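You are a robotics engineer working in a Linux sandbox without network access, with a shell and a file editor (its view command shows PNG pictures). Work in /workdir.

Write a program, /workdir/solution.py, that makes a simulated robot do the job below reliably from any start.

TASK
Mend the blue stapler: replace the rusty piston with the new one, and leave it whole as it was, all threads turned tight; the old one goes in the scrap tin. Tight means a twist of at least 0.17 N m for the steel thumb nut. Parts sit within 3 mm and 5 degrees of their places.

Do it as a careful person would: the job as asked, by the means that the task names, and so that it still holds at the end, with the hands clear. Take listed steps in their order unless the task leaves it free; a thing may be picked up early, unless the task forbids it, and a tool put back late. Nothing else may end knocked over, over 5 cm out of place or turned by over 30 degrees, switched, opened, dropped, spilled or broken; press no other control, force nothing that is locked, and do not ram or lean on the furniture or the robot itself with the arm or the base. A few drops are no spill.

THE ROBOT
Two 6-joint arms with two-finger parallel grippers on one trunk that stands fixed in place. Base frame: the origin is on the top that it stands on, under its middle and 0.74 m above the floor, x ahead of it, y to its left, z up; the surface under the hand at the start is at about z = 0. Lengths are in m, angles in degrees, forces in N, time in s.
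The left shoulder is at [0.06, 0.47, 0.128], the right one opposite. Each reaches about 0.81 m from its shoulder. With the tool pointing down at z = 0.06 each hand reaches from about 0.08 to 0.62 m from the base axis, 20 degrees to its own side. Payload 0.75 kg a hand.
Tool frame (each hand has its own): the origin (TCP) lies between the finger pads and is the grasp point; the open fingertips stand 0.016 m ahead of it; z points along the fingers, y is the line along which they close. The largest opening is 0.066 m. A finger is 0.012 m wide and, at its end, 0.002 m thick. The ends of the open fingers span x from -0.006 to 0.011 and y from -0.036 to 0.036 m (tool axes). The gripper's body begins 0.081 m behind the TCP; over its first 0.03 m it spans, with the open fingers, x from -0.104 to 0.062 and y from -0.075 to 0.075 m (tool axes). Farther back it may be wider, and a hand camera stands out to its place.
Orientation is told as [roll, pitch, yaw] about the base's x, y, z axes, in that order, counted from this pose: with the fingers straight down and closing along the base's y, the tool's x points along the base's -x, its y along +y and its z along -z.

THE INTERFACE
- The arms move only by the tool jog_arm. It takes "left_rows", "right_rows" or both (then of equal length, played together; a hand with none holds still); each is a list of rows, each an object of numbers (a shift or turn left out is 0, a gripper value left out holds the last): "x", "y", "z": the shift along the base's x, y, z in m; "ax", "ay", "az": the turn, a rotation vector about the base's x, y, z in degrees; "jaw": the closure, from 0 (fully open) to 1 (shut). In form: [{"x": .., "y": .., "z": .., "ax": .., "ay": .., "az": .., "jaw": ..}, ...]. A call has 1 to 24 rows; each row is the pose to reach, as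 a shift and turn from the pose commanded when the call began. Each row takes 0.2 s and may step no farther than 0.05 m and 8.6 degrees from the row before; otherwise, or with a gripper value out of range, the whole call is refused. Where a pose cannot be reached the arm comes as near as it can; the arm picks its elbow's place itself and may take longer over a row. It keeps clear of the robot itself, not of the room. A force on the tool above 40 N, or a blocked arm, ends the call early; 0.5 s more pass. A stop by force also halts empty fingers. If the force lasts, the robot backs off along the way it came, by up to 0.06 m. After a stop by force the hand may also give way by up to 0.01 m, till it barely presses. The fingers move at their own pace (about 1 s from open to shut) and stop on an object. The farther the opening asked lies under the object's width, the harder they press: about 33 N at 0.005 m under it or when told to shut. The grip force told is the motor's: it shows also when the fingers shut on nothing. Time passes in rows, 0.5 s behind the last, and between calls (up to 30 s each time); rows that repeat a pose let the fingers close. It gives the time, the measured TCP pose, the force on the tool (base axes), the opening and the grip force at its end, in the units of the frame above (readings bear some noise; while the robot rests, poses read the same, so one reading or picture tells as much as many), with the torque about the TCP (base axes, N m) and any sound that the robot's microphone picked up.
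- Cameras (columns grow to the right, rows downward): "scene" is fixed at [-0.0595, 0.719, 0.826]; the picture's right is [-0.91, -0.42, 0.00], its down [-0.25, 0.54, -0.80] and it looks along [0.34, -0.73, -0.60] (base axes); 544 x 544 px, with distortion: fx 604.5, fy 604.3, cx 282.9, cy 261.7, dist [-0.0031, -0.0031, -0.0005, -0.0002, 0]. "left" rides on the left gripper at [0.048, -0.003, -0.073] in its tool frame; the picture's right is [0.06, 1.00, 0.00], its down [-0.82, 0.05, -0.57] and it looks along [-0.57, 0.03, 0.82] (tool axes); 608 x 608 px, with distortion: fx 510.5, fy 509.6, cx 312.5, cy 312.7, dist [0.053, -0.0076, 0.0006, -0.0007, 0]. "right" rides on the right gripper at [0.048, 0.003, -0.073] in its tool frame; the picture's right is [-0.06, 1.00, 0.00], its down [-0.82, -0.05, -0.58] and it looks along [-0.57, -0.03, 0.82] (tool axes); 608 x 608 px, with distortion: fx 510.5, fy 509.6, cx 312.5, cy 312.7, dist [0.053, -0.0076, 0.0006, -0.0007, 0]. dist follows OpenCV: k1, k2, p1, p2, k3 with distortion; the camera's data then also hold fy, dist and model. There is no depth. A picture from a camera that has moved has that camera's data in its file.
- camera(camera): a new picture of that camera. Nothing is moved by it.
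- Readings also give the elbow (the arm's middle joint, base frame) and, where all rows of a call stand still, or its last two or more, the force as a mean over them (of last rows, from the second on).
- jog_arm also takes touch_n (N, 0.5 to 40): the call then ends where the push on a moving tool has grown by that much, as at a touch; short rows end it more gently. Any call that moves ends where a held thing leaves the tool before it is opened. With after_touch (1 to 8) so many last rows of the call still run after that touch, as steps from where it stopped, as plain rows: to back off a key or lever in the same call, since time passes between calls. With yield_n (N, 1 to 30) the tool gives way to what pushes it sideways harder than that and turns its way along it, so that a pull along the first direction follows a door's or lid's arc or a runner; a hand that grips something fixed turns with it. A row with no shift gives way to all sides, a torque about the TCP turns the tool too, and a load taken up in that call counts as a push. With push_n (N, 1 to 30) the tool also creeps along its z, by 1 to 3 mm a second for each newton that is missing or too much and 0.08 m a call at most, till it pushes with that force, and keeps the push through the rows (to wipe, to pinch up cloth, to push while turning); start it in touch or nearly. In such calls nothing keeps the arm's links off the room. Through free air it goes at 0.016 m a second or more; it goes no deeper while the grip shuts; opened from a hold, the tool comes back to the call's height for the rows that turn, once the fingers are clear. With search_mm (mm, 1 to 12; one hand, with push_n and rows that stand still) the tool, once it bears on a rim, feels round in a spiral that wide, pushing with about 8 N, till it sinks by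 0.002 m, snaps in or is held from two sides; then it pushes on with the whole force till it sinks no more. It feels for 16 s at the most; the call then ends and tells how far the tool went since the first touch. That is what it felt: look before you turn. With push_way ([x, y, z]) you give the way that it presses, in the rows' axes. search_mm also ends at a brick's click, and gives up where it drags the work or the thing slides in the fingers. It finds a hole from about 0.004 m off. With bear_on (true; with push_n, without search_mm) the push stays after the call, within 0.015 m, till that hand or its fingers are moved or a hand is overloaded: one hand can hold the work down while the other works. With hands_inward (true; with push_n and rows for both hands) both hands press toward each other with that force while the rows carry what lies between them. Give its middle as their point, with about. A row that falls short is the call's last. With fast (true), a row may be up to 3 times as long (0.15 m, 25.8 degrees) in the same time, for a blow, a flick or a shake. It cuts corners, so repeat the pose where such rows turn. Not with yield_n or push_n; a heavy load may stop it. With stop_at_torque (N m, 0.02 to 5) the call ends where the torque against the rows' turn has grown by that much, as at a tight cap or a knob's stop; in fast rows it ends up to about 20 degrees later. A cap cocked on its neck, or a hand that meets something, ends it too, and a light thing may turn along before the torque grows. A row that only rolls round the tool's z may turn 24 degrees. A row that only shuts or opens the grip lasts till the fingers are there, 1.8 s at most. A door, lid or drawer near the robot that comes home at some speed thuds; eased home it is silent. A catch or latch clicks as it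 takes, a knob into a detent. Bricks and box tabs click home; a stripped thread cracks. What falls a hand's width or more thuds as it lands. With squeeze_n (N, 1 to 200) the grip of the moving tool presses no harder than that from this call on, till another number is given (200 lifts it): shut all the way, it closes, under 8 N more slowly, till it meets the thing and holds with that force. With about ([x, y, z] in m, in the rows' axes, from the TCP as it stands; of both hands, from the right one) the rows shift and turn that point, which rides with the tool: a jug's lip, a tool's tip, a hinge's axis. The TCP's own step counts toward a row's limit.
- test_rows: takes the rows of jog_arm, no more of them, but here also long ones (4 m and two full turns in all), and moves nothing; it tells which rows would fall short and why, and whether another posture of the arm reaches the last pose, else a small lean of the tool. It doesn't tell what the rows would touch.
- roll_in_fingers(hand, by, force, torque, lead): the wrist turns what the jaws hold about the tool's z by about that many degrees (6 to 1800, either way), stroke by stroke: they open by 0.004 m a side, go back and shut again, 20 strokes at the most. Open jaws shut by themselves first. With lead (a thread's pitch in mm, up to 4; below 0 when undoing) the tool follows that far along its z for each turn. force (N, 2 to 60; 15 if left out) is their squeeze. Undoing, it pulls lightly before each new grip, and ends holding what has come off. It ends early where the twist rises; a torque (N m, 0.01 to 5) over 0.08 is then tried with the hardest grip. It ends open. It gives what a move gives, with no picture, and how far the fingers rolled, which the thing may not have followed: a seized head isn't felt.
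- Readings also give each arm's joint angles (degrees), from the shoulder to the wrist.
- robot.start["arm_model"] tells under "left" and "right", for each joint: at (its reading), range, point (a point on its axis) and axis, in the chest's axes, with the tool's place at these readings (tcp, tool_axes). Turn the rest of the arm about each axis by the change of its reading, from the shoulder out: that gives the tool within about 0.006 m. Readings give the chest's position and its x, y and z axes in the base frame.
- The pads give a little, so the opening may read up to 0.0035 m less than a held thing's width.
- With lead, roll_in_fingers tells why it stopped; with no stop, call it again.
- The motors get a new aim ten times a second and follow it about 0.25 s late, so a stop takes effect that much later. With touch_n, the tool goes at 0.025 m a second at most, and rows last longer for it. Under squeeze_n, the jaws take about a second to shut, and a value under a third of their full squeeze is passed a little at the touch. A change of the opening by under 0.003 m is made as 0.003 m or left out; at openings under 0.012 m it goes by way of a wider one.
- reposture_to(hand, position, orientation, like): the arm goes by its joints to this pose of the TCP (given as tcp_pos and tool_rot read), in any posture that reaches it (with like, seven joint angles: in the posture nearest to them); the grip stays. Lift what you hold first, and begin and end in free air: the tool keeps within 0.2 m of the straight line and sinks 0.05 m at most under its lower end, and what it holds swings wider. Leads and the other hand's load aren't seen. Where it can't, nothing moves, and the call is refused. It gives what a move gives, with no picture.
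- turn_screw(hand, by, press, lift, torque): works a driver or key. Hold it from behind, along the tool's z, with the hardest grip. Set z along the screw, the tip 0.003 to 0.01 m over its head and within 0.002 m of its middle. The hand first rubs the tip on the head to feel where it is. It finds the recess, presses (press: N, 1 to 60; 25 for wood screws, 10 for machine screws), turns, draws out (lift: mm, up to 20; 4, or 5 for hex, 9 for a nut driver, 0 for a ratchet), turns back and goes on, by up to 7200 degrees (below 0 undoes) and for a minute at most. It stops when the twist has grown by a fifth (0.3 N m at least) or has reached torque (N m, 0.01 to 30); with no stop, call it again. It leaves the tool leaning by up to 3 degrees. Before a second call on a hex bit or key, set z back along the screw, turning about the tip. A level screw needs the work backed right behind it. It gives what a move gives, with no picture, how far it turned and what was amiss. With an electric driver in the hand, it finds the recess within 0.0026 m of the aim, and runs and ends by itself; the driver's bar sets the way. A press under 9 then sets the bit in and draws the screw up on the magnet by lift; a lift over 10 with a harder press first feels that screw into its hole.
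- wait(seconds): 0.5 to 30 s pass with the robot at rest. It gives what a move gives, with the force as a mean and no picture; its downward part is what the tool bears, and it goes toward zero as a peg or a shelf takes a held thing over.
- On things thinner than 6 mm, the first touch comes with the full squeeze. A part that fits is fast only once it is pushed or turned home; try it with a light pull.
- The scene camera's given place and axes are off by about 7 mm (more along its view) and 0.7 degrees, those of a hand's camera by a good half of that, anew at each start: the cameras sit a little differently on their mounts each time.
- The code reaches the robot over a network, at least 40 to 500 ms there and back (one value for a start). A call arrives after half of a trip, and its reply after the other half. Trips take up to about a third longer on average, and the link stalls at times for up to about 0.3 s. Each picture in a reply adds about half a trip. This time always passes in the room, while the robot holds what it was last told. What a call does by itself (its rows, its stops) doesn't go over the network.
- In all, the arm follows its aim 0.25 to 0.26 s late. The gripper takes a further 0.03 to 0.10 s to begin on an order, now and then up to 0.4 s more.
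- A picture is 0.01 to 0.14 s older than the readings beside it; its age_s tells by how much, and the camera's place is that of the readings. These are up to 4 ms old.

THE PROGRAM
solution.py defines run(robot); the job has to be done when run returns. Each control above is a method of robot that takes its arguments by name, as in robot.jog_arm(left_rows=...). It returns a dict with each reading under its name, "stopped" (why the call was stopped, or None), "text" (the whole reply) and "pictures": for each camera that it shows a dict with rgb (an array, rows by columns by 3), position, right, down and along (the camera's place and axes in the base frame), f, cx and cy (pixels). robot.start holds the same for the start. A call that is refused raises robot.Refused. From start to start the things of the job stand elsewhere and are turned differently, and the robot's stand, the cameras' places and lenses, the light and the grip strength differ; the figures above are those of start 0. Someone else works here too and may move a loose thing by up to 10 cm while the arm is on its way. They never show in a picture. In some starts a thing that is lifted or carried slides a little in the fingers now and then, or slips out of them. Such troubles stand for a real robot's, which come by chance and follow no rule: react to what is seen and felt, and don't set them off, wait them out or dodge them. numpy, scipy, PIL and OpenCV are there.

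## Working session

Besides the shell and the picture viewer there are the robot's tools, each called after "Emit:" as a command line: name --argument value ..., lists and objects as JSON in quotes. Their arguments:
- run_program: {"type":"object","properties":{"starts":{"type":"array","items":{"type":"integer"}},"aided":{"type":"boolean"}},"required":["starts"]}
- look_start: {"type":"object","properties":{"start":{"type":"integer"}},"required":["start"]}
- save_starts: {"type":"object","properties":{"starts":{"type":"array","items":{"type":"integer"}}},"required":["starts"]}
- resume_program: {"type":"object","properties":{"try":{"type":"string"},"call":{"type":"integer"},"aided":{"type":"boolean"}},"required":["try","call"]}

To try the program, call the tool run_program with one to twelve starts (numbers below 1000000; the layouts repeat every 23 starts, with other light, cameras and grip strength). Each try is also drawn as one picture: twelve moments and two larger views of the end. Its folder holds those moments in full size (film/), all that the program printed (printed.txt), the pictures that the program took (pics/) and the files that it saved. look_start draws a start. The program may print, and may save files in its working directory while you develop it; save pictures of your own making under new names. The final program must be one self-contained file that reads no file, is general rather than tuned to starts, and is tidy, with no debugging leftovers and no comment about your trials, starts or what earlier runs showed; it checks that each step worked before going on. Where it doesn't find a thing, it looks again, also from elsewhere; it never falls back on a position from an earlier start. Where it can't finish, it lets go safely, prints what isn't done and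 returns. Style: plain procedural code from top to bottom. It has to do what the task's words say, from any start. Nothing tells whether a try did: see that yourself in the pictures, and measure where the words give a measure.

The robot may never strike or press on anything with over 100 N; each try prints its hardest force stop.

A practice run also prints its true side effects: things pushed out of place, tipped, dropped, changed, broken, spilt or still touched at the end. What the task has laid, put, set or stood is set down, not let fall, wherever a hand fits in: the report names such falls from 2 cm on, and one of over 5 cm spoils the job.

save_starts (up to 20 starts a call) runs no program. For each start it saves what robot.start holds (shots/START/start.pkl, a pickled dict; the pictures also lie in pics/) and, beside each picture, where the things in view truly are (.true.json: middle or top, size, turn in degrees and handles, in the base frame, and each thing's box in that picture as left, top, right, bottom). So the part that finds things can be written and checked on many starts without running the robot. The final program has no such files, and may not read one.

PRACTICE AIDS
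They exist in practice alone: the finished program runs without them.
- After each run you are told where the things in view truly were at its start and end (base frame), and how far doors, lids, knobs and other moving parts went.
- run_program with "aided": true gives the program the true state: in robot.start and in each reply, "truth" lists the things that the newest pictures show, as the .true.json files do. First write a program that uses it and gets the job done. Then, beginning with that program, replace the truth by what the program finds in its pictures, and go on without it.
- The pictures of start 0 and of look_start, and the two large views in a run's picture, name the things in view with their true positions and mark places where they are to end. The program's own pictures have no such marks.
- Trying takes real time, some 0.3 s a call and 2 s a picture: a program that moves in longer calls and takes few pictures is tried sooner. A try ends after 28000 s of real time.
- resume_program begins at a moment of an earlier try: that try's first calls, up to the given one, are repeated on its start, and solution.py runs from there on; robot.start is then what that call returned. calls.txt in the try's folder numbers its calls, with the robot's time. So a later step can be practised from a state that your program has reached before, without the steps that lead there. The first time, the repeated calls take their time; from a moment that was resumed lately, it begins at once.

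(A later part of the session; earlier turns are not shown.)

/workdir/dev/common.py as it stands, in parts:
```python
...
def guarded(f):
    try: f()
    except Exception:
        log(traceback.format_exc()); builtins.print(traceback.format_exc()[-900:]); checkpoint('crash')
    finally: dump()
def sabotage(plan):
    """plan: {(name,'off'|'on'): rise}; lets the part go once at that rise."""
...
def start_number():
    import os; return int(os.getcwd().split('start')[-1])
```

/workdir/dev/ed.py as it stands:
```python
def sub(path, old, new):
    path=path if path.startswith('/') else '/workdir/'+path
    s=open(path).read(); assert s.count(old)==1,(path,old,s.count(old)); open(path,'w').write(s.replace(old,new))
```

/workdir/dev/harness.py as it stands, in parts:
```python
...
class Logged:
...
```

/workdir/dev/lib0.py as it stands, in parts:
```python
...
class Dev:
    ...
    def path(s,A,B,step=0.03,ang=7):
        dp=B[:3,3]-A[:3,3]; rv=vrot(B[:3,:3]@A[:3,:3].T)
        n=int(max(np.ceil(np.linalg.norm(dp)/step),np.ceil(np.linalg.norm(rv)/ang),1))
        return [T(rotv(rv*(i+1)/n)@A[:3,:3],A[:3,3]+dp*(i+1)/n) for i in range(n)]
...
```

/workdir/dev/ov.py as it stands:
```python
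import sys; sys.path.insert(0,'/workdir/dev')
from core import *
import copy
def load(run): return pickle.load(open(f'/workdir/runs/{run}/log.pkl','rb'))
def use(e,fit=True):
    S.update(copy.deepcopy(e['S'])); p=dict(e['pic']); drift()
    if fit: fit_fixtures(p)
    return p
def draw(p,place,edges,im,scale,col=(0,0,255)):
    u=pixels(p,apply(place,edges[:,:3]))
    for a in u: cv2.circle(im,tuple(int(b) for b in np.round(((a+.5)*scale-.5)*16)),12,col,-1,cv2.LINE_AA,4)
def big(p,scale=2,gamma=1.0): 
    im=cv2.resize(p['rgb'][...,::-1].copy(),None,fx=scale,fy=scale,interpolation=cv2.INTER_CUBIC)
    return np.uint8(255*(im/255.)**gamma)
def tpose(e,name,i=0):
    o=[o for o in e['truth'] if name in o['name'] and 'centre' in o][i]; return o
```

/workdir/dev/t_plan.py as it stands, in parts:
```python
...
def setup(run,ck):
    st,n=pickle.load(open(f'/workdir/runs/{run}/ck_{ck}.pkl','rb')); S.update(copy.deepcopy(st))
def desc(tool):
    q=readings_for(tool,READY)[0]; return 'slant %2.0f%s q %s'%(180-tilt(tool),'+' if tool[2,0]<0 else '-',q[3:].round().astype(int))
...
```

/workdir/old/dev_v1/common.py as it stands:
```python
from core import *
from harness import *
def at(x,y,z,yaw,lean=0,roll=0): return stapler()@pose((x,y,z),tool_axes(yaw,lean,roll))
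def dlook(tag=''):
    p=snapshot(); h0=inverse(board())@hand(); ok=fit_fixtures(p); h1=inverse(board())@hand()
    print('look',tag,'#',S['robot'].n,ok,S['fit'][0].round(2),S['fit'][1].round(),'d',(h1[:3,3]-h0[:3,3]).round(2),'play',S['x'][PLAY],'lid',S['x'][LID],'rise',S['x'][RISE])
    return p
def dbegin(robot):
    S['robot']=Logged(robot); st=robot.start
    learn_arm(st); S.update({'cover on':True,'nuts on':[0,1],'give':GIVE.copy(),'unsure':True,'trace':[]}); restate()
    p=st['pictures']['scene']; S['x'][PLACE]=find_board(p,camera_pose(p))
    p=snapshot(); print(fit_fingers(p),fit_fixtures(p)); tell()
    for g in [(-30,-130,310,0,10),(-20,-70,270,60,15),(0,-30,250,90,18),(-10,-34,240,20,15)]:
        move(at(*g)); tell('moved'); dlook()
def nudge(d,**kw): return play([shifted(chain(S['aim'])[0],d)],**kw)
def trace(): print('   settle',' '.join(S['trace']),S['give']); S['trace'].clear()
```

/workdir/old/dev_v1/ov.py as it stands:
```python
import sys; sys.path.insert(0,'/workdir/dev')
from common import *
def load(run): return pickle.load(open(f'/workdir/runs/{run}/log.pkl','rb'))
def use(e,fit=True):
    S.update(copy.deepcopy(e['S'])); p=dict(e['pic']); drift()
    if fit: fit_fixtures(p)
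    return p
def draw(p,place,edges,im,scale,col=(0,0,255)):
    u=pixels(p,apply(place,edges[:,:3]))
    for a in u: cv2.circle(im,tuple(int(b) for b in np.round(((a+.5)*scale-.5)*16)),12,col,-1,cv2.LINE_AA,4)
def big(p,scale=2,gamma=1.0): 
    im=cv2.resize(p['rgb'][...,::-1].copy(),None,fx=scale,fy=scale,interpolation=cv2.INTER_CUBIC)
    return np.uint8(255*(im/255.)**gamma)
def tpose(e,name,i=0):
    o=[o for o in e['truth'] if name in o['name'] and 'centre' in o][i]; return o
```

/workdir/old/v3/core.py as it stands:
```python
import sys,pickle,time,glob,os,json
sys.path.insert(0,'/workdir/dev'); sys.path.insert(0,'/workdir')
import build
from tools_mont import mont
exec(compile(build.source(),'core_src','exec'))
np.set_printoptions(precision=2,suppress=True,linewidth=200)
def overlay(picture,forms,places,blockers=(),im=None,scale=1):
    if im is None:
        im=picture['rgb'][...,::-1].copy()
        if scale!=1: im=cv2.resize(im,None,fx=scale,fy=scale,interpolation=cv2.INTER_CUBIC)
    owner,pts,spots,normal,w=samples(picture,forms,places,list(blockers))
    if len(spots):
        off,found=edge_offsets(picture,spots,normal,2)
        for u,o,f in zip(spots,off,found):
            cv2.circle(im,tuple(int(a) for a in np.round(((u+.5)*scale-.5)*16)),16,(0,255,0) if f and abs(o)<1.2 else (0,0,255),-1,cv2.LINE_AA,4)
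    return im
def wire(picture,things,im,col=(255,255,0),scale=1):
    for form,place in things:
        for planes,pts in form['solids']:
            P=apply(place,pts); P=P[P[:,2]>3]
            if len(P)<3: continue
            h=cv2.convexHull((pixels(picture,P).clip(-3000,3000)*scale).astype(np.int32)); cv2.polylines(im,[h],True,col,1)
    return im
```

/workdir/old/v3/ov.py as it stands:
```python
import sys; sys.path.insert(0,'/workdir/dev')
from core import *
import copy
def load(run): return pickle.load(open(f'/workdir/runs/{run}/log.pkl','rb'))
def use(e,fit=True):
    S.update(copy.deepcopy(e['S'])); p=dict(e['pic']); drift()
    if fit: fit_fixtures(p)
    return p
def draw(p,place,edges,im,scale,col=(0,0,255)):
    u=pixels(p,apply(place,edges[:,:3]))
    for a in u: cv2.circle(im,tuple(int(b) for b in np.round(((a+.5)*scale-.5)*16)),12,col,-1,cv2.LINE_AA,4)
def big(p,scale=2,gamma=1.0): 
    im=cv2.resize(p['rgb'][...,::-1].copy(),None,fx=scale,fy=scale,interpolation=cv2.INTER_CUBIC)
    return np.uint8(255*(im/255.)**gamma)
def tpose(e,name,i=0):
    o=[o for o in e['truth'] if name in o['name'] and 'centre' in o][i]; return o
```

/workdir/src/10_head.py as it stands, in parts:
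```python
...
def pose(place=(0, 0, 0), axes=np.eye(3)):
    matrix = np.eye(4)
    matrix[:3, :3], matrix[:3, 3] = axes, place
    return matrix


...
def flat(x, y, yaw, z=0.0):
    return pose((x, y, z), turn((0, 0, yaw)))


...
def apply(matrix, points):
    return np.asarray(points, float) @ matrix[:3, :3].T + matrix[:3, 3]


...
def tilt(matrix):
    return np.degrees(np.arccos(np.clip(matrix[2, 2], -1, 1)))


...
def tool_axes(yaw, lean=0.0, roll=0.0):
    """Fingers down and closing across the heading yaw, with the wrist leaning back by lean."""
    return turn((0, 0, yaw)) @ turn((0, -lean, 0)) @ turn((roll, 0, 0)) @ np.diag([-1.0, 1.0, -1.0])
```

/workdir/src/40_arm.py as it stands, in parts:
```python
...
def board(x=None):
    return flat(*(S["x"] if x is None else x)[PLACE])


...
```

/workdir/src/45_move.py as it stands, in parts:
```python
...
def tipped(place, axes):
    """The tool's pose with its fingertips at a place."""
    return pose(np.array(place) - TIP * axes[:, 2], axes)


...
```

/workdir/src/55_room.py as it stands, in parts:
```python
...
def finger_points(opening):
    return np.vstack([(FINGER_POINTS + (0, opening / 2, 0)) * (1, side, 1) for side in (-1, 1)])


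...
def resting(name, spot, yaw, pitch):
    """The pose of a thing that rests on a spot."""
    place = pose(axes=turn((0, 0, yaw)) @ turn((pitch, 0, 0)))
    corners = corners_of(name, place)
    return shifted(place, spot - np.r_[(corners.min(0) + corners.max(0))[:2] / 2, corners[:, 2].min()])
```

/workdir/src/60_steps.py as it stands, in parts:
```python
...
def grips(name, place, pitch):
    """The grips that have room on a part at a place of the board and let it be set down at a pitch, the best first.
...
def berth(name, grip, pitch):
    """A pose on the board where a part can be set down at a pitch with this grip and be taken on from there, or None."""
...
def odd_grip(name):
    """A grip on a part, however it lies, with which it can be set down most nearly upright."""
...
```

```bash
cd /workdir; cat src/60_steps.py
```

```text
# ---------------------------------------------------------------- taking and putting

PARKING = {"valve": (-120, -175), "near nut": (-120, -120), "far nut": (-120, -70), "cover": (-120, 20),
           "new piston": (-120, -120)}
STRIP = [(-120, y) for y in range(-190, 160, 20)] + [(95, y) for y in range(-360, -180, 30)]  # further free places
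YAWS = sorted(range(-180, 180, 10), key=abs)
PITCHES = {name: LOOSE[name]["rests"] for name in PARTS} | {"old piston": (108,)}  # for setting down


def over_stapler(x, y, z, yaw, lean):
    return eased(stapler() @ pose((x, y, z), tool_axes(yaw, lean)))


def overviews():
    """Pictures in which to look for the board: of the scene camera, then of the hand camera from on high."""
    yield S["robot"].start["pictures"]["scene"]
    yield S["robot"].camera(camera="scene")["pictures"]["scene"]
    for y in -300, -200, -100:
        move(eased(pose((250, y, 380), tool_axes(90))))
        yield snapshot()


def survey():
    """Find the board and calibrate the arm by looking at it from several sides."""
    for picture in overviews():
        place = find_board(picture, camera_pose(picture))
        if place is not None:
            S["x"], S["spread"] = np.zeros(len(DOUBT)), np.diag(DOUBT ** 2)
            S["x"][PLACE] = place
            restate()
            picture = snapshot()
            fit_fingers(picture)
            fit_fixtures(picture)
            missing = {"board", "cover", *NUTS}
            for view in (-30, -130, 310, 0, 10), (-20, -70, 270, 60, 15), (0, -30, 250, 90, 18), (-20, -34, 250, 20, 0):
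                move(over_stapler(*view))
                look()
                missing -= set(S["seen"])
            if not missing:
                return
    raise Unfinished("the stapler was not found")


def where(name):
    return seated(name) if name in S["on"] else board() @ S["lying"][name]


def usual_grip(name, aside=-1.5):
    """The tool's pose in the frame of a part that it holds. The wrist leans back as far as it must at the seat."""
    part = PARTS[name]
    top = seated(name)
    top[2, 3] = max(part["entry"], HEAD_TOP) + 6
    for lean in np.arange(18 if name == "new piston" else 0, 40, 0.5):
        grip = tipped(part["tips"] * UP, tool_axes(90, lean)) @ pose((aside, 0, 0))
        if easy(top @ grip):
            return grip
    raise Unfinished(f"the seat of the {name} is out of reach")


def sides(name, grip, pitch):
    """A pitch, taken either way, as far as a part can rest so without the hand that grips it meeting the ground."""
    return [signed for signed in ((pitch, -pitch) if pitch % 180 else (pitch,))
            if apply(resting(name, np.zeros(3), 0, signed) @ grip, BODY_POINTS)[:, 2].min() > 5]


def grips(name, place, pitch):
    """The grips that have room on a part at a place of the board and let it be set down at a pitch, the best first.

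    Each is the tool's pose in the part's frame, after that has been spun about its axis by the angle given with it.
    """
    middle, opening, options = LOOSE[name]["middle"] * UP, PARTS[name]["opening"], []
    ground, place = floor(apply(place, [middle]), name)[0], board() @ place
    for lean in range(-175, 185, 5):
        later = abs(abs(lean) - pitch)
        for spin in range(0, 360, 180 if name == "cover" else 10) if later < 71 else []:
            tool = place @ flat(0, 0, spin) @ tipped(middle, tool_axes(90, lean)) @ pose((-3, 0, 4.5))
            if tool[2, 2] < -0.5 and abs(tool[2, 1]) < 0.45:
                tool = shifted(tool, np.clip(ground + 1.5 - apply(tool, finger_points(opening))[:, 2].min(), 0, 5) * UP)
                aside = abs(wrapped(heading(tool) - 180 - toward(place[:3, 3])))
                cost = later ** 2 + (180 - tilt(tool)) ** 2 + 4000 * abs(tool[2, 1]) + 300 * tool[2, 0] + aside
                options.append((cost, spin, tool))
    for _, spin, tool in sorted(options, key=lambda option: option[0]):
        grip = inverse(place @ flat(0, 0, spin)) @ tool
        around = gap(apply(tool, finger_points(opening)), [(LOOSE[name]["whole"], place)]) > 2
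        if around and sides(name, grip, pitch) and roomy(tool, opening, name):
            yield grip, spin


def free_poses(name, pitch):
    """Poses at a pitch in which a part may rest at a free place, from its own place on outward."""
    if name == "new piston" and pitch == 0:
        yield from (flat(*hole, yaw, 20) for hole in HOLES for yaw in YAWS)
        return
    home = S["lying"]["tin"][:2, 3] if name == "old piston" else np.array(PARKING[name])
    for spot in [home] + sorted(STRIP * (name != "old piston"), key=lambda spot: np.linalg.norm(spot - home)):
        ground = floor(np.array([spot]), name)[0]
        for yaw in YAWS if ground < 20 else []:
            place = resting(name, np.r_[spot, ground], yaw, pitch)
            corners = corners_of(name, place)
            if np.ptp(floor(block(*zip(corners.min(0)[:2] - 8, corners.max(0)[:2] + 8), (0, 0), 4), name)) < 1:
                yield place


def berth(name, grip, pitch):
    """A pose on the board where a part can be set down at a pitch with this grip and be taken on from there, or None."""
    better = [other for other in PITCHES[name] if other < pitch]
    for signed in sides(name, grip, pitch):
        for place in free_poses(name, signed):
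            if roomy(board() @ place @ grip, PARTS[name]["opening"], name) and (
                    any(grips(name, place, better[-1])) if better else in_order(name, place)):
                return place
    return None


def odd_grip(name):
    """A grip on a part, however it lies, with which it can be set down most nearly upright."""
    if name in PISTONS and tilt(S["lying"][name]) < 25 and roomy(where(name) @ usual_grip(name), 24, name):
        return usual_grip(name)
    for pitch in PITCHES[name]:
        for _, (grip, spin) in zip(range(6), grips(name, S["lying"][name], pitch)):
            if berth(name, grip, pitch) is not None:
                S["lying"][name] = S["lying"][name] @ flat(0, 0, spin)
                return grip
    raise Unfinished(f"the {name} lies where the hand cannot take it")


def shut(name, squeeze):
    """Close the fingers on a part, with the arm at ease."""
    rest = chain(S["q"] + S["give"] + (0, 0.6, 0, 0, 0, 0))[0]
    play([commanded(), rest], 0, squeeze_n=squeeze)
    if abs(S["width"] - PARTS[name]["width"]) > 3:
        raise Mishap(f"the fingers missed the {name}")


def confirm(name):
    """Look whether a part is where it is thought to be."""
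    picture = look()
    if name not in S["on"] and not still_there(picture, name):
        raise Mishap(f"the {name} is not where it was")


def come_to(name, grip):
    """Bring the open fingers round a part."""
    tool = where(name) @ grip
    back = (212 - tips(tool)[2]) * UP if name in S["on"] else -HOVER * tool[:3, 2]
    travel(eased(shifted(tool, back)), PARTS[name]["opening"])
    confirm(name)
    move(where(name) @ grip, step=8)
    confirm(name)
    settle(where(name) @ grip)


def foot():
    """The pose of the held part."""
    return hand() @ S["in hand"]


def holding(place):
    """The tool's pose that puts the held part at a place."""
    return place @ inverse(S["in hand"])


def lift(name):
    """Grip a part, raise it clear of what guides it and make sure that it came along."""
    part, place = PARTS[name], where(name)
    shut(name, part["squeeze"])
    S["held"], S["in hand"] = name, inverse(hand()) @ place
    S["on"] = [other for other in S["on"] if other != name]
    S["lying"].pop(name, None)
    if place[2, 3] > 85:
        rise = max(part["entry"] + 10 - place[2, 3], HEAD_TOP + 10 - place[2, 3], 15)
    else:
        rise = 55 if name in PISTONS else 20
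    move(shifted(hand(), rise * UP), step=6)
    look(blade=tilt(place) < 20)
    if (foot() - place)[2] @ (0, 0, part["tips"], 1) < rise - 13:
        S["held"] = None
        raise Mishap(f"the {name} did not come along")


def release(name):
    """Open the fingers and draw them up and off."""
    S["held"] = None
    jaws(PARTS[name]["opening"])
    move(eased(shifted(hand(), 25 * UP)), step=10)


def lay_down(name):
    """Let a part go just over the board, however it hangs in the fingers."""
    spot = next((spot for spot in STRIP if floor(block(*zip(np.subtract(spot, 30), np.add(spot, 30)), (0, 0), 5)).max()
                 < BOARD_TOP + 1), STRIP[0])
    travel(board() @ tipped((*spot, 120), tool_axes(90)))
    lowest = min(corners_of(name, foot())[:, 2].min(), tips(hand())[2])
    move(shifted(hand(), (BOARD_TOP + 1 - lowest) * UP), step=8)
    release(name)


def park(name):
    """Set the held part down at a free place, as nearly upright as the grip allows."""
    places = (berth(name, inverse(S["in hand"]), pitch) for pitch in PITCHES[name])
    place = next((place for place in places if place is not None), None)
    if place is None:
        lay_down(name)
        raise Mishap(f"the {name} could not be set down properly")
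    in_block = name == "new piston" and tilt(place) < 1
    travel(holding(shifted(board() @ place, (62 if in_block else 20) * UP)))
    look()
    if in_block:
        settle(holding(shifted(board() @ place, 48 * UP)), 0.8, 2.5, S["in hand"][:3, 3])
        if not sink(board() @ place):
            raise Mishap("the new piston would not go into its block")
    else:
        for beyond in 5, 9, 13:
            move(holding(shifted(board() @ place, -beyond * UP)), step=8)
            if foot()[2, 3] < place[2, 3] + 2:
                break
    place[:2, 3] = apply(inverse(board()), foot()[:3, 3])[:2]
    S["lying"][name] = place if tilt(place) > 1 or name in ("cover", "new piston") else pose(place[:3, 3])
    release(name)
    confirm(name)


def scrap():
    """Lay the held piston into the tin: its blade touches down first, then it leans over between slack fingers."""
    tin = board() @ S["lying"]["tin"]
    travel(tin @ pose((0, 10, 140), tool_axes(90, -30)))
    if not still_there(look(), "tin"):
        search("tin", apply(inverse(board()), tin[:3, 3]))
        return scrap()
    tin = board() @ S["lying"]["tin"]
    blade = apply(tin, (0, -38, 4))
    touch = shifted(hand(), blade - foot()[:3, 3])
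    move(shifted(touch, -3 * UP), step=12)
    jaws(0, squeeze_n=5)
    S["held"] = None
    arm = apply(touch, (1.5, 0, 9.5)) - blade
    upright = np.degrees(np.arccos(unit(arm)[2]))
    for angle in 45, 55, 65, 72:
        move(shifted(touch, 0.96 * turn(tin[:3, 0] * (upright - angle)) @ arm - arm), step=6)
    jaws(26)
    move(shifted(hand(), tin[:3, :3] @ (0, 10, 70)))


def sink(place):
    """Lower the held part to a place, circling where it sticks; tells whether it got there."""
    radius = 1.5
    while foot()[2, 3] > place[2, 3] + 1.2 and radius < 6:
        before = foot()[2, 3]
        move(holding(shifted(place, max(before - place[2, 3] - 14, -5) * UP)), step=4)
        if foot()[2, 3] > max(before - 4, place[2, 3] + 1.2):
            circle(radius, S["in hand"][:3, 3])
            radius += 1
    return foot()[2, 3] < place[2, 3] + 2.5


def put_away(name):
    if name == "old piston" and tilt(foot()) < 35:
        scrap()
    else:
        park(name)


def in_seat(name):
    """Look whether a part is in its seat, or a nut on its thread, and note it."""
    height = THREAD if name in NUTS else 0
    forget(name, height, (0.3, 0.3, 0, 1.5) if name in NUTS else (0.7, 0.7, 1, 1))
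    loosen(PLAY, (0.5, 0.5, 0.2))
    S["on"].append(name)
    look()
    if name not in S["seen"] or proud(name) > height + 1.8:
        S["on"].remove(name)
    return name in S["on"]


def put_in(name):
    """Bring the held part into its seat; a nut only onto the end of its thread."""
    entry = PARTS[name]["entry"]
    forget(name, THREAD if name in NUTS else 0, np.zeros(4))
    if name == "valve":
        S["x"][OFF[name]][:2] = S["x"][OFF["new piston"]][:2]

    def level(z):
        return holding(shifted(seated(name), (z - seated(name)[2, 3]) * UP))

    def check_grip():
        if name not in S["seen"] or np.linalg.norm(turn_of(usual_grip(name) @ S["in hand"])) > 25:
            raise Mishap(f"the {name} lies askew in the fingers")

    check_grip()
    travel(eased(level(max(entry, HEAD_TOP) + (11 if name in PISTONS else 16))))
    loosen(PLAY, (0.3, 0.3, 0.2))
    look(blade=True)
    check_grip()
    for _ in range(4):
        move(level(entry + 8), step=8)
        look()
        settle(level(entry + 4), 0.8, 2.5, S["in hand"][:3, 3])
        if sink(seated(name)):
            release(name)
            break
        move(level(entry + 10), step=8)
        look()
    else:
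        move(level(max(entry, HEAD_TOP) + 11), step=8)
    if S["held"] or not in_seat(name):
        raise Mishap(f"the {name} did not go into its seat")


# ---------------------------------------------------------------- the nuts

def regrip(name, angle, squeeze):
    """Take a new grip on a nut, with the wrist rolled to an angle."""
    if S["width"] < 30:
        jaws(PARTS[name]["opening"])
    restate()
    roll(angle - S["aim"][5])
    loosen(PLAY, (0.5, 0.5, 0.2))
    look()
    q = readings_for(seated(name) @ usual_grip(name, 0))[0]
    settle(hand(q=np.r_[q[:5], S["q"][5]]), 1.4, 2)
    shut(name, squeeze)


def stroke(name, way, **options):
    """Turn a nut by one sweep of the wrist: way is 1 to screw it on and -1 to undo it."""
    regrip(name, -165 * way, 200 if way < 0 and proud(name) < 0.4 else 17)
    before = S["q"][5]
    reply = roll(330 * way, -0.9 * way, **options)
    S["x"][OFF[name]][3] = np.clip(proud(name) - (S["q"][5] - before) / 360, 0, THREAD)
    loosen(OFF[name], (0, 0, 0, 0.4))
    return reply


def unscrew(name):
    come_to(name, usual_grip(name, 0))
    for count in range(12):
        stroke(name, -1)
        if count >= 6 and proud(name) > THREAD - 0.7:
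            break
    jaws(PARTS[name]["opening"])
    roll(-S["aim"][5])
    loosen(PLAY, (0.5, 0.5, 0.2))
    look()
    settle(seated(name) @ usual_grip(name))


def tighten(name):
    """Turn a nut in small steps with the hardest grip, till two steps in a row took enough twist."""
    held = 0
    for _ in range(4):
        regrip(name, -20, 200)
        twist = 0
        for _ in range(6):
            roll(3)
            held, twist = max(held, min(twist, S["twist"])), S["twist"]
            if held > 0.28:
                break
        jaws(PARTS[name]["opening"])
        if held > 0.28:
            break
    return held > 0.22


def screw_on(name):
    come_to(name, usual_grip(name, 0))
    for _ in range(12):
        if stroke(name, 1, step=14, stop_at_torque=0.15)["stopped"] and proud(name) < 1:
            break
    tight = tighten(name)
    move(eased(shifted(hand(), 25 * UP)), step=10)
    roll(-S["aim"][5])
    look()
    if proud(name) > 1.5:
        take_off(name)
    if name not in S["on"] or not tight:
        raise Mishap(f"the {name} did not come down tight")


# ---------------------------------------------------------------- the job

def in_order(name, place):
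    """Whether a part is well placed: the old piston in the tin, any other ready to be taken as usual."""
    if name == "old piston":
        return within(apply(inverse(S["lying"]["tin"]), corners_of(name, place))[:, :2], oblong(-52, 52, -72, 72)).all()
    return tilt(place) < 6 and place[2, 3] < 25 and roomy(board() @ place @ usual_grip(name), PARTS[name]["opening"], name)


def locate(name):
    """Search for a part whose place is not known, starting under the hand; it may have fallen into its seat."""
    if name not in S["on"] and name not in S["lying"]:
        near = apply(inverse(board()), tips(hand())) * (1, 1, 0)
        if np.linalg.norm(near) < 60:
            travel(eased(tipped(apply(seated(name), (0, 0, 0)) * (1, 1, 0) + 225 * UP,
                                (seated(name) @ usual_grip(name))[:3, :3])), 66)
            if in_seat(name):
                return
        search(name, near)


def set_in_order(name):
    """Move a loose part, and turn it over where need be, till it is well placed."""
    for _ in range(6):
        locate(name)
        if name in S["on"] or in_order(name, S["lying"][name]):
            return
        come_to(name, odd_grip(name))
        lift(name)
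        put_away(name)
    raise Unfinished(f"the {name} could not be set right")


def look_round(name):
    survey()
    for name in "tin", "new piston":
        search(name, np.r_[BLOCK_PLAN.mean(0), 0] - (60, 0, 0))


def take_off(name):
    set_in_order(name)
    if name in S["on"]:
        if name in NUTS:
            unscrew(name)
        else:
            come_to(name, usual_grip(name))
        lift(name)
        put_away(name)
        set_in_order(name)


def put_on(name):
    set_in_order(name)
    if name not in S["on"]:
        come_to(name, usual_grip(name))
        lift(name)
        put_in(name)
    if name in NUTS:
        screw_on(name)


STEPS = ([(look_round, "stapler")] + [(take_off, name) for name in (*NUTS, "cover", "valve", "old piston")]
         + [(put_on, name) for name in ("new piston", "valve", "cover", *NUTS[::-1])])


def let_go(name=None):
    """Empty the hand: a held part is set down, anything else is let go where it is."""
    if S["held"]:
        put_away(S["held"])
    else:
        restate()
        jaws(min(max(S["width"] + 12, 24), 66))


def withdraw(name):
    let_go()
    travel(S["tool"], 66)


def achieve(step, name):
    """Do a step, and after a mishap take it up again from the state that things are in. Tells whether it is done."""
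    for attempt in range(8):
        try:
            if attempt:
                let_go()
            step(name)
            return True
        except (Mishap, S["robot"].Refused) as mishap:
            print(f"Mishap: {mishap}.")
        except Unfinished as reason:
            print(f"Giving up: {reason}.")
            break
    return False


def run(robot):
    S.update({"robot": robot, "on": ["old piston", "valve", "cover", *NUTS], "held": None, "lying": {},
              "give": GIVE, "unsure": True})
    learn_arm(robot.start)
    undone = []
    for count, (step, name) in enumerate(STEPS):
        if not achieve(step, name):
            if name != "old piston" or name in S["on"] or S["held"]:
                undone += STEPS[count:]
                break
            undone.append((step, name))
    achieve(withdraw, "hand")
    for step, name in undone:
        print(f"Not done: {step.__name__.replace('_', ' ')} the {name}.")
    if not undone:
        print("The stapler is mended.")
```

```bash
cd /workdir; cat dev/common.py; echo ------; cat solution.py; echo ------; cat dev/t_nat.py; echo -----; cat dev/ed.py
```

```text
"""Wraps the real source with logging, for practice runs."""
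import core, harness, functools, traceback, builtins
from core import *
from harness import *
DEPTH=[0]
def clock(): return S['robot'].last.get('clock',0)
def say(*a): log('#%d t%.0f'%(S['robot'].n,clock()),' '*DEPTH[0],*a)
def loud(*a):
    say(*a); builtins.print('#%d'%S['robot'].n,*a)
core.print=loud
def brief(a): return ' '.join(str(x) if isinstance(x,(str,int)) else '%.1f'%x if isinstance(x,float) else getattr(x,'__name__','') for x in a)
def watch(name,after=None,before=False):
    f=getattr(core,name)
    @functools.wraps(f)
    def g(*a,**k):
        if before: say('>',name,brief(a))
        n0=S['robot'].n if 'robot' in S else 0
        DEPTH[0]+=before
        try: r=f(*a,**k)
        finally: DEPTH[0]-=before
        if after: after(r,a,k,n0)
        return r
    setattr(core,name,g); globals()[name]=g
def state_line():
    h=inverse(stapler())@hand(); r=S['robot'].last
    s='tips %s lean %s w %.1f'%(core.tips(h).round(1),np.degrees(h[:2,2]).round(1),S['width'])
    if S['held']:
        w=h@S['in hand']; s='foot %s tilt %s yaw %.1f w %.1f'%(w[:3,3].round(1),np.degrees(w[:2,2]).round(1),heading(w),S['width'])
    return s+' F %s'%r.get('right_force')
KEY={'old piston':'rusty','new piston':'new p','near nut':'nut','far nut':'nut'}
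def show(name,place):
    w=board()@place; c=corners_of(name,w); return 'board %s tilt %.0f axis %.0f base-mid %s'%(place[:3,3].round(1),tilt(place),np.degrees(np.arctan2(place[1,2],place[0,2])),((c.min(0)+c.max(0))/2).round())
LAST=[]
def a_match(r,a,k,n0): LAST.append((r[0],r[2],r[3]))
def a_fix(r,a,k,n0):
    _,sh,am=LAST[-1]; LAST.clear()
    say('fit',' '.join('%s:%.2f/%d'%(n[:5].replace(' ',''),s,m) for n,s,m in zip(fixtures(),sh,am) if m>0),'OK' if S['seen'] else 'FAILED','play',S['x'][PLAY].round(1),'proud',' '.join('%.1f'%proud(n) for n in S['on']))
def fits(l): return ' '.join('%s %.2f/%d'%(n.round(1),s[0],m[0]) for n,s,m in l)
def a_held(r,a,k,n0):
    say('held',S['held'],fits(LAST),state_line()); LAST.clear()
    truths(KEY.get(S['held'],S['held']))
def a_still(r,a,k,n0):
    say('still',a[1],r,fits(LAST[-2:]), show(a[1],S['lying'][a[1]]) if a[1] in S['lying'] else ''); LAST.clear()
    truths(KEY.get(a[1],a[1]))
def a_best(r,a,k,n0):
    say('finds',a[1],np.round(a[2]),a[3],len(r),*[show(a[1],x)+';' for x in r[:2]]); LAST.clear(); truths(KEY.get(a[1],a[1]))
def a_settle(r,a,k,n0):
    pt=a[3] if len(a)>3 else (0,0,16.5); say('settled in',S['robot'].n-n0,'err',(apply(hand(),pt)-apply(a[0],pt)).round(1),'give',S['give'].round(1))
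def a_state(tag): return lambda r,a,k,n0: say(tag,brief(a),'' if isinstance(r,(dict,np.ndarray)) or r is None else r,state_line())
def a_roll(r,a,k,n0):
    if S['width']<30: say('roll %.0f'%a[0],'q6 %.1f lead %.2f twist %.2f'%(S['q'][5],(S['aim']-S['q'])[5],S['twist']),state_line())
def a_move(r,a,k,n0):
    if k.get('step',30)<=6: say('moved',state_line())
def a_step(r,a,k,n0): checkpoint('n%d'%S['robot'].n)
watch('match',a_match); watch('fit_fixtures',a_fix); watch('fit_held',a_held); watch('still_there',a_still); watch('finds',a_best); watch('settle',a_settle)
watch('roll',a_roll); watch('move',a_move)
for n in ('shut','circle'): watch(n,a_state(n))
for n in ('come_to','lift','park','scrap','put_in','sink','unscrew','screw_on','tighten','release','search','set_in_order','let_go','odd_grip'): watch(n,a_state('< '+n),True)
watch('achieve',a_step,True); watch('in_seat',a_state('in_seat'))
def steps(first=0,last=99):
    for k,(step,name) in enumerate(core.STEPS):
        if first<=k<=last: core.achieve(step,name)
def guarded(f):
    try: f()
    except Exception:
        log(traceback.format_exc()); builtins.print(traceback.format_exc()[-900:]); checkpoint('crash')
    finally: dump()
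def sabotage(plan):
    """plan: {(name,'off'|'on'): rise}; lets the part go once at that rise."""
    real=core.lift
    def lift(name):
        key=(name,'off' if name in S['on'] else 'on')
        if key not in plan: return real(name)
        rise=plan.pop(key); part=PARTS[name]
        core.shut(name,part['squeeze']); S['in hand']=inverse(hand())@core.where(name)
        S['on']=[o for o in S['on'] if o!=name]; S['lying'].pop(name,None)
        for way in ([(0,0,rise)] if np.isscalar(rise) else rise): core.move(shifted(hand(),board()[:3,:3]@way),step=10)
        jaws(part['width']+6); core.move(eased(shifted(hand(),25*UP))); jaws(0); loud('SABOTAGE',key,rise); checkpoint('sab%d'%S['robot'].n)
        raise Mishap('dropped on purpose')
    core.lift=lift
def start_number():
    import os; return int(os.getcwd().split('start')[-1])
------
import sys; sys.path.insert(0,'/workdir/dev')
from common import *
PLANS={121:{('new piston','on'):[(0,0,55),(-35,0,0),(0,0,-20)],('old piston','off'):[(0,0,80),(-100,0,0),(-15,90,-120)]},
       122:{('new piston','on'):[(0,0,55),(45,0,0),(0,0,-20)],('old piston','off'):[(0,0,80),(-10,0,0)]},
       123:{('new piston','on'):[(0,0,55),(-10,8,0)],('valve','off'):[(0,0,40),(-14,0,0)]},
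       124:{('new piston','on'):[(0,0,55),(5,-12,0)],('cover','off'):[(0,0,46),(-6,3,0)]}}
def run(robot):
    sabotage(PLANS[start_number()])
    core.STEPS[:]=core.STEPS[:7]
    guarded(lambda: core.run(Logged(robot)))
------
from t_plan import *
rng=np.random.default_rng(int(sys.argv[1])); bad=0
for k in range(int(sys.argv[2])):
    run=['026_start101','026_start105'][k%2]; setup(run,'s3')
    name=sys.argv[3]
    for other in {'near nut':['near nut','far nut','cover','valve'],'far nut':['far nut','cover','valve'],'valve':['valve']}[name]:
        S['lying'].pop(other,None)
        if other!=name and other not in S['on']: S['on'].append(other)
    if name in S['on']: S['on'].remove(name)
    while True:
        spot=np.r_[np.array(PARKING[name])+rng.normal(size=2)*(45,20),0]; spot[2]=floor(spot[None])[0]
        pitch=rng.choice([0,90,180,180]); yaw=rng.uniform(-180,180) if pitch%180 else 0
        p=resting(name,spot,yaw,pitch); c=corners_of(name,p)
        if spot[2]<22 and np.ptp(floor(block(*zip(c.min(0)[:2],c.max(0)[:2]),(0,0),3)))<1: break
    out,t=sim(name,p); bad+=out[-1]!='OK'
    if out[-1]!='OK' or t>25: print(run[-3:],name,spot.round().astype(int),'yaw %.0f pitch %d'%(yaw,pitch),'%.0fs'%t,' | '.join(out)[:200],flush=True)
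    print('.',end='',flush=True)
print('bad',bad,'of',k+1)
-----
def sub(path, old, new):
    path=path if path.startswith('/') else '/workdir/'+path
    s=open(path).read(); assert s.count(old)==1,(path,old,s.count(old)); open(path,'w').write(s.replace(old,new))
```

```bash
cd /workdir/dev; cat t_plan.py; timeout 560 python3 t_nat.py 1 40 valve
```

```text
from ov import *
import core
def setup(run,ck):
    st,n=pickle.load(open(f'/workdir/runs/{run}/ck_{ck}.pkl','rb')); S.update(copy.deepcopy(st))
def desc(tool):
    q=readings_for(tool,READY)[0]; return 'slant %2.0f%s q %s'%(180-tilt(tool),'+' if tool[2,0]<0 else '-',q[3:].round().astype(int))
def sim(name,place):
    S['lying'][name]=place; t=time.time(); out=[]
    for k in range(5):
        if in_order(name,S['lying'][name]): out.append('OK'); break
        try: g=odd_grip(name)
        except Unfinished: out.append('NO GRIP'); break
        tool=where(name)@g; S['in hand']=inverse(g); del S['lying'][name]; S['held']=name
        p=next((p for p in (berth(name,g,k) for k in PITCHES[name]) if p is not None),None)
        if p is None: out.append(desc(tool)+' NO BERTH'); S['held']=None; break
        out.append(desc(tool)+' > %s %.0f '%(p[:2,3].round().astype(int),tilt(p))+desc(holding(board()@p))); S['held']=None
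        S['lying'][name]=p if tilt(p)>1 or name in('cover','new piston') else pose(p[:3,3])
    else: out.append('LOOP')
    return out,time.time()-t
if __name__=='__main__':
    rng=np.random.default_rng(int(sys.argv[1]))
    for k in range(int(sys.argv[2])):
        run=['026_start101','026_start105'][k%2]; setup(run,'s3')
        name=rng.choice(sys.argv[3].split(',') if len(sys.argv)>3 else ['near nut','far nut','valve','cover','old piston','new piston'])
        if name in S['on']: S['on'].remove(name)
        S['lying'].pop(name,None)
        while True:
            spot=np.array([rng.uniform(-210,-65),rng.uniform(-250,120),0]); spot[2]=floor(spot[None])[0]
            pitch=rng.choice(LOOSE[name]['rests']); yaw=rng.uniform(-180,180) if pitch%180 or name=='cover' else 0
            p=resting(name,spot,yaw,pitch); c=corners_of(name,p)
            if np.ptp(floor(block(*zip(c.min(0)[:2],c.max(0)[:2]),(0,0),3)))<1: break
        out,t=sim(name,p); print(run[-3:],name,spot.round().astype(int),'yaw %.0f pitch %d'%(yaw,pitch),'%.0fs'%t,' | '.join(out),flush=True)
.............105 valve [ -80 -196   12] yaw 0 pitch 180 4s NO GRIP
...101 valve [-109 -151   12] yaw -28 pitch 90 34s slant  5+ q [ 4 48  4] > [-120 -165] 90 slant  5+ q [  7  48 -28] | slant  0- q [  4  53 -24] > [-120 -165] 90 slant  0- q [  4  53 -24] | slant  0- q [  4  53 -24] > [-120 -165] 90 slant  0- q [  4  
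............101 valve [-119 -189   12] yaw -16 pitch 90 34s slant  0- q [  4  52 -10] > [-120 -165] 90 slant  0- q [  4  53 -24] | slant  0- q [  4  53 -24] > [-120 -165] 90 slant  0- q [  4  53 -24] | slant  0- q [  4  53 -24] > [-120 -165] 90 slant  0- q [  
..101 valve [-189 -224    0] yaw -48 pitch 90 34s slant  0+ q [ 4 48 33] > [-120 -165] 90 slant  0+ q [  4  53 -24] | slant  0- q [  4  53 -24] > [-120 -165] 90 slant  0- q [  4  53 -24] | slant  0- q [  4  53 -24] > [-120 -165] 90 slant  0- q [  4  
....101 valve [ -54 -176   12] yaw 2 pitch 90 34s slant 25- q [-12  23 157] > [-120 -185] 90 slant 15- q [ -3  68 -16] | slant  0- q [  4  53 -23] > [-120 -185] 90 slant  0- q [  4  53 -23] | slant  0- q [  4  53 -23] > [-120 -185] 90 slant  0- q [  
......bad 5 of 40
```

```bash
cd /workdir/dev; cat > t_v.py <<'E'
from t_plan import *
setup('026_start101','s3'); name='valve'
S['lying'].pop(name,None)
if name in S['on']: S['on'].remove(name)
print({k:v[:3,3].round() for k,v in S['lying'].items()}, S['x'][PLACE])
S['lying'][name]=resting(name,np.array([-119,-189,12.]),-16,90)
g=odd_grip(name); del S['lying'][name]
p=berth(name,g,90); print(p.round(1)); S['lying'][name]=p
for k,(g,spin) in zip(range(12),grips(name,p,0)):
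    tool=board()@p@flat(0,0,spin)@g
    print(spin,desc(tool),'later lean',180-tilt(g), 'berth',berth(name,g,0) is not None, 'body z',apply(g,BODY_POINTS)[:,2].min().round(1),'finger z',apply(g,finger_points(50))[:,2].min().round(1))
E
python3 t_v.py
```

```text
{'tin': array([ -95., -285.,   12.]), 'new piston': array([  40., -259.,   20.]), 'near nut': array([-118., -120.,   12.]), 'far nut': array([-119.,  -70.,   12.]), 'cover': array([-120.,   20.,   12.])} [326.92 -35.04  -0.48]
[[   1.     0.     0.  -120. ]
 [   0.     0.    -1.  -165.5]
 [   0.     1.     0.    31. ]
 [   0.     0.     0.     1. ]]
180 slant 40- q [80 31 68] later lean 50.0 berth False body z 8.4 finger z 5.9
170 slant 41- q [73 41 76] later lean 50.0 berth False body z 8.4 finger z 5.9
```

```bash
cd /workdir/dev; cat > t_v.py <<'E'
from t_plan import *
setup('026_start101','s3')
for name in 'valve','near nut':
  for lean in range(30,65,5):
    middle=LOOSE[name]['middle']*UP
    g=tipped(middle,tool_axes(90,lean))@pose((-3,0,4.5))
    g2=tipped(middle,tool_axes(90,-lean))@pose((-3,0,4.5))
    print(name,lean,apply(g,BODY_POINTS)[:,2].min().round(1),apply(g2,BODY_POINTS)[:,2].min().round(1))
E
python3 t_v.py
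```

```text
valve 30 40.4 52.2
valve 35 32.6 39.3
valve 40 24.6 26.2
valve 45 16.5 13.0
valve 50 8.4 -0.2
valve 55 0.4 -13.3
valve 60 -7.6 -26.2
near nut 30 36.4 48.2
near nut 35 28.6 35.3
near nut 40 20.6 22.2
near nut 45 12.5 9.0
near nut 50 4.4 -4.2
near nut 55 -3.6 -17.3
near nut 60 -11.6 -30.2
```

```bash
cd /workdir/dev; python3 - <<'E'
from ed import sub
sub('src/60_steps.py',"BODY_POINTS)[:, 2].min() > 5]","BODY_POINTS)[:, 2].min() > 10]")
E
(timeout 560 python3 t_nat.py 1 40 valve | cut -c1-260) > /tmp/a.txt & (timeout 560 python3 t_nat.py 2 40 "near nut" | cut -c1-260) > /tmp/b.txt; wait; cat /tmp/a.txt /tmp/b.txt
```

```text
.............105 valve [ -80 -196   12] yaw 0 pitch 180 3s NO GRIP
...........................bad 1 of 40
........................................bad 0 of 40
```

```bash
cd /workdir; cat > solution.py <<'E'
import sys; sys.path.insert(0,'/workdir/dev')
from common import *
PLANS={125:{('new piston','on'):[(0,0,55),(-35,0,0),(0,0,-20)],('old piston','off'):[(0,0,80),(-100,0,0),(-15,90,-120)]},
       126:{('new piston','on'):[(0,0,55),(-10,8,0)],('old piston','off'):[(0,0,60)]},
       127:{('new piston','on'):[(0,0,55),(5,-12,0)],('valve','off'):[(0,0,40),(-110,-170,0),(0,0,-120)]},
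       128:{('new piston','on'):[(0,0,60),(-4,3,0)],('old piston','off'):[(0,0,80),(-60,-60,0)]}}
def run(robot):
    sabotage(PLANS[start_number()])
    core.STEPS[:]=core.STEPS[:7]
    guarded(lambda: core.run(Logged(robot)))
E
cat dev/core.py | head -20
```

```text
import sys,pickle,time,glob,os,json
sys.path.insert(0,'/workdir/dev'); sys.path.insert(0,'/workdir')
import build
from tools_mont import mont
exec(compile(build.source(),'core_src','exec'))
np.set_printoptions(precision=2,suppress=True,linewidth=200)
def overlay(picture,forms,places,blockers=(),im=None,scale=1):
    if im is None:
        im=picture['rgb'][...,::-1].copy()
        if scale!=1: im=cv2.resize(im,None,fx=scale,fy=scale,interpolation=cv2.INTER_CUBIC)
    owner,pts,spots,normal,w=samples(picture,forms,places,list(blockers))
    if len(spots):
        off,found=edge_offsets(picture,spots,normal,2)
        for u,o,f in zip(spots,off,found):
            cv2.circle(im,tuple(int(a) for a in np.round(((u+.5)*scale-.5)*16)),16,(0,255,0) if f and abs(o)<1.2 else (0,0,255),-1,cv2.LINE_AA,4)
    return im
def wire(picture,things,im,col=(255,255,0),scale=1):
    for form,place in things:
        for planes,pts in form['solids']:
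            P=apply(place,pts); P=P[P[:,2]>3]
```

Emit:
run_program --starts '[125,126,127,128]' --aided true

```text
start 125: the program ran to its end; ended at 689 s after 370 calls; force stops 0; side effects: none; picture: runs/036_start125/film.png
truly, at the start (base frame, m): new piston middle [0.36, -0.289, 0.062], turned -90.0 degrees; stapler head cover middle [0.32, -0.03, 0.169], turned -90.0 degrees; steel thumb nut middle [0.32, 0.004, 0.188], turned -90.0 degrees; steel thumb nut middle [0.32, -0.064, 0.188], turned -90.0 degrees; scrap tin top [0.225, -0.315, 0.016], turned -90.0 degrees; scrap tin middle [0.225, -0.315, 0.025], turned -90.0 degrees; clamped air stapler middle [0.32, -0.099, 0.103], turned -90.0 degrees; seat foam middle [0.48, 0.6, 0.032]; service board middle [0.3, -0.08, 0.031], turned -90.0 degrees; loose thread middle [0.167, 0.624, 0.001]; bare seat pad middle [0.48, 0.6, 0.008], turned -94.0 degrees; staple strip middle [0.507, -0.46, 0.005], turned -82.0 degrees; stapler leaflet middle [0.614, -0.104, 0.133], turned -84.0 degrees
truly, at the end (base frame, m): new piston middle [0.299, -0.291, 0.033], turned -90.0 degrees; head valve middle [0.202, -0.202, 0.022], turned -91.0 degrees; stapler head cover middle [0.199, -0.009, 0.024], turned -90.0 degrees; steel thumb nut middle [0.2, -0.097, 0.019], turned 109.0 degrees; steel thumb nut middle [0.201, -0.15, 0.019], turned 86.0 degrees; rusty piston middle [0.268, 0.064, 0.03], turned -90.0 degrees; scrap tin top [0.224, -0.315, 0.016], turned -90.0 degrees; scrap tin middle [0.224, -0.315, 0.025], turned -90.0 degrees; clamped air stapler middle [0.319, -0.1, 0.103], turned -90.0 degrees; seat foam middle [0.48, 0.6, 0.032]; service board middle [0.3, -0.08, 0.031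], turned -90.0 degrees; loose thread middle [0.167, 0.624, 0.001]; bare seat pad middle [0.48, 0.6, 0.008], turned -94.0 degrees; staple strip middle [0.507, -0.46, 0.005], turned -82.0 degrees; stapler leaflet middle [0.614, -0.104, 0.133], turned -84.0 degrees
#252 SABOTAGE ('old piston', 'off') [(0, 0, 80), (-100, 0, 0), (-15, 90, -120)]
#252 Mishap: dropped on purpose.
#261 Giving up: the old piston lies where the hand cannot take it.
#278 SABOTAGE ('new piston', 'on') [(0, 0, 55), (-35, 0, 0), (0, 0, -20)]
#278 Mishap: dropped on purpose.
#367 Giving up: the new piston lies where the hand cannot take it.
#370 Not done: take off the old piston.
#370 Not done: put on the new piston.

start 126: the program ran to its end; ended at 612 s after 353 calls; force stops 0; side effects: none; picture: runs/036_start126/film.png
truly, at the start (base frame, m): new piston middle [0.36, -0.289, 0.062], turned -90.0 degrees; stapler head cover middle [0.32, -0.03, 0.169], turned -90.0 degrees; steel thumb nut middle [0.32, 0.004, 0.188], turned -90.0 degrees; steel thumb nut middle [0.32, -0.064, 0.188], turned -90.0 degrees; scrap tin top [0.225, -0.315, 0.016], turned -90.0 degrees; scrap tin middle [0.225, -0.315, 0.025], turned -90.0 degrees; clamped air stapler middle [0.32, -0.099, 0.103], turned -90.0 degrees; seat foam middle [0.48, 0.6, 0.032]; service board middle [0.3, -0.08, 0.031], turned -90.0 degrees; bare seat pad middle [0.48, 0.6, 0.008], turned -94.0 degrees; stapler leaflet middle [0.582, -0.076, 0.133], turned -87.0 degrees
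truly, at the end (base frame, m): new piston middle [0.32, -0.029, 0.132], turned -90.0 degrees; head valve middle [0.201, -0.203, 0.022], turned -90.0 degrees; stapler head cover middle [0.2, -0.009, 0.024], turned -90.0 degrees; steel thumb nut middle [0.199, -0.098, 0.019], turned 100.0 degrees; steel thumb nut middle [0.2, -0.148, 0.019], turned 88.0 degrees; rusty piston middle [0.224, -0.303, 0.034], turned 117.0 degrees; scrap tin top [0.225, -0.315, 0.016], turned -90.0 degrees; scrap tin middle [0.225, -0.315, 0.025], turned -90.0 degrees; clamped air stapler middle [0.32, -0.099, 0.103], turned -90.0 degrees; seat foam middle [0.48, 0.6, 0.032]; service board middle [0.3, -0.08, 0.031], turned -90.0 degrees; bare seat pad middle [0.48, 0.6, 0.008], turned -94.0 degrees; stapler leaflet middle [0.582, -0.076, 0.133], turned -87.0 degrees
#237 SABOTAGE ('old piston', 'off') [(0, 0, 60)]
#237 Mishap: dropped on purpose.
#289 SABOTAGE ('new piston', 'on') [(0, 0, 55), (-10, 8, 0)]
#289 Mishap: dropped on purpose.
#353 The stapler is mended.

start 127: the program ran to its end; ended at 523 s after 350 calls; force stops 0; side effects: none; picture: runs/036_start127/film.png
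truly, at the start (base frame, m): new piston middle [0.36, -0.289, 0.062], turned -90.0 degrees; stapler head cover middle [0.32, -0.03, 0.169], turned -90.0 degrees; steel thumb nut middle [0.32, 0.004, 0.188], turned -90.0 degrees; steel thumb nut middle [0.32, -0.064, 0.188], turned -90.0 degrees; scrap tin top [0.225, -0.315, 0.016], turned -90.0 degrees; clamped air stapler middle [0.32, -0.099, 0.103], turned -90.0 degrees; scrap tin middle [0.225, -0.315, 0.025], turned -90.0 degrees; seat foam middle [0.48, 0.6, 0.032]; service board middle [0.3, -0.08, 0.031], turned -90.0 degrees; bare seat pad middle [0.48, 0.6, 0.008], turned -94.0 degrees; stapler leaflet middle [0.586, -0.095, 0.133], turned -95.0 degrees
truly, at the end (base frame, m): new piston middle [0.319, -0.031, 0.132], turned -93.0 degrees; head valve middle [0.213, -0.193, 0.022], turned -90.0 degrees; stapler head cover middle [0.201, -0.009, 0.024], turned -90.0 degrees; steel thumb nut middle [0.201, -0.095, 0.019], turned 128.0 degrees; steel thumb nut middle [0.2, -0.149, 0.019], turned 89.0 degrees; rusty piston middle [0.223, -0.302, 0.034], turned 60.0 degrees; scrap tin top [0.225, -0.315, 0.016], turned -90.0 degrees; clamped air stapler middle [0.319, -0.1, 0.103], turned -90.0 degrees; scrap tin middle [0.225, -0.315, 0.025], turned -90.0 degrees; seat foam middle [0.48, 0.6, 0.032]; service board middle [0.3, -0.08, 0.031], turned -90.0 degrees; bare seat pad middle [0.48, 0.6, 0.008], turned -94.0 degrees; stapler leaflet middle [0.586, -0.095, 0.133], turned -95.0 degrees
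#224 SABOTAGE ('valve', 'off') [(0, 0, 40), (-110, -170, 0), (0, 0, -120)]
#224 Mishap: dropped on purpose.
#285 SABOTAGE ('new piston', 'on') [(0, 0, 55), (5, -12, 0)]
#285 Mishap: dropped on purpose.
#350 The stapler is mended.

start 128: the program ran to its end; ended at 1638 s after 675 calls; force stops 0; side effects: as worn was dropped, not set down; picture: runs/036_start128/film.png
truly, at the start (base frame, m): new piston middle [0.41, -0.289, 0.062], turned -90.0 degrees; stapler head cover middle [0.37, -0.03, 0.169], turned -90.0 degrees; steel thumb nut middle [0.37, 0.004, 0.188], turned -90.0 degrees; steel thumb nut middle [0.37, -0.064, 0.188], turned -90.0 degrees; scrap tin top [0.275, -0.315, 0.016], turned -90.0 degrees; scrap tin middle [0.275, -0.315, 0.025], turned -90.0 degrees; clamped air stapler middle [0.37, -0.099, 0.103], turned -90.0 degrees; service board middle [0.35, -0.08, 0.031], turned -90.0 degrees; seat foam middle [0.53, 0.6, 0.032]; bare seat pad middle [0.53, 0.6, 0.008], turned -94.0 degrees
truly, at the end (base frame, m): new piston middle [0.46, -0.286, 0.043], turned -90.0 degrees; head valve middle [0.249, -0.205, 0.022], turned -86.0 degrees; stapler head cover middle [0.25, -0.009, 0.024], turned -90.0 degrees; steel thumb nut middle [0.249, -0.1, 0.019], turned 137.0 degrees; steel thumb nut middle [0.252, -0.147, 0.019], turned 96.0 degrees; rusty piston middle [0.3, -0.089, 0.027], turned -93.0 degrees; scrap tin top [0.275, -0.315, 0.016], turned -90.0 degrees; scrap tin middle [0.275, -0.315, 0.025], turned -90.0 degrees; clamped air stapler middle [0.369, -0.1, 0.103], turned -90.0 degrees; service board middle [0.35, -0.08, 0.031], turned -90.0 degrees; seat foam middle [0.53, 0.6, 0.032]; bare seat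 pad middle [0.53, 0.6, 0.008], turned -94.0 degrees
#255 SABOTAGE ('old piston', 'off') [(0, 0, 80), (-60, -60, 0)]
#255 Mishap: dropped on purpose.
#268 Mishap: the old piston is not where it was.
#294 Mishap: the old piston is not where it was.
#469 Giving up: the old piston was not found.
#484 SABOTAGE ('new piston', 'on') [(0, 0, 60), (-4, 3, 0)]
#484 Mishap: dropped on purpose.
#673 Giving up: the new piston was not found.
#675 Not done: take off the old piston.
#675 Not done: put on the new piston.
```

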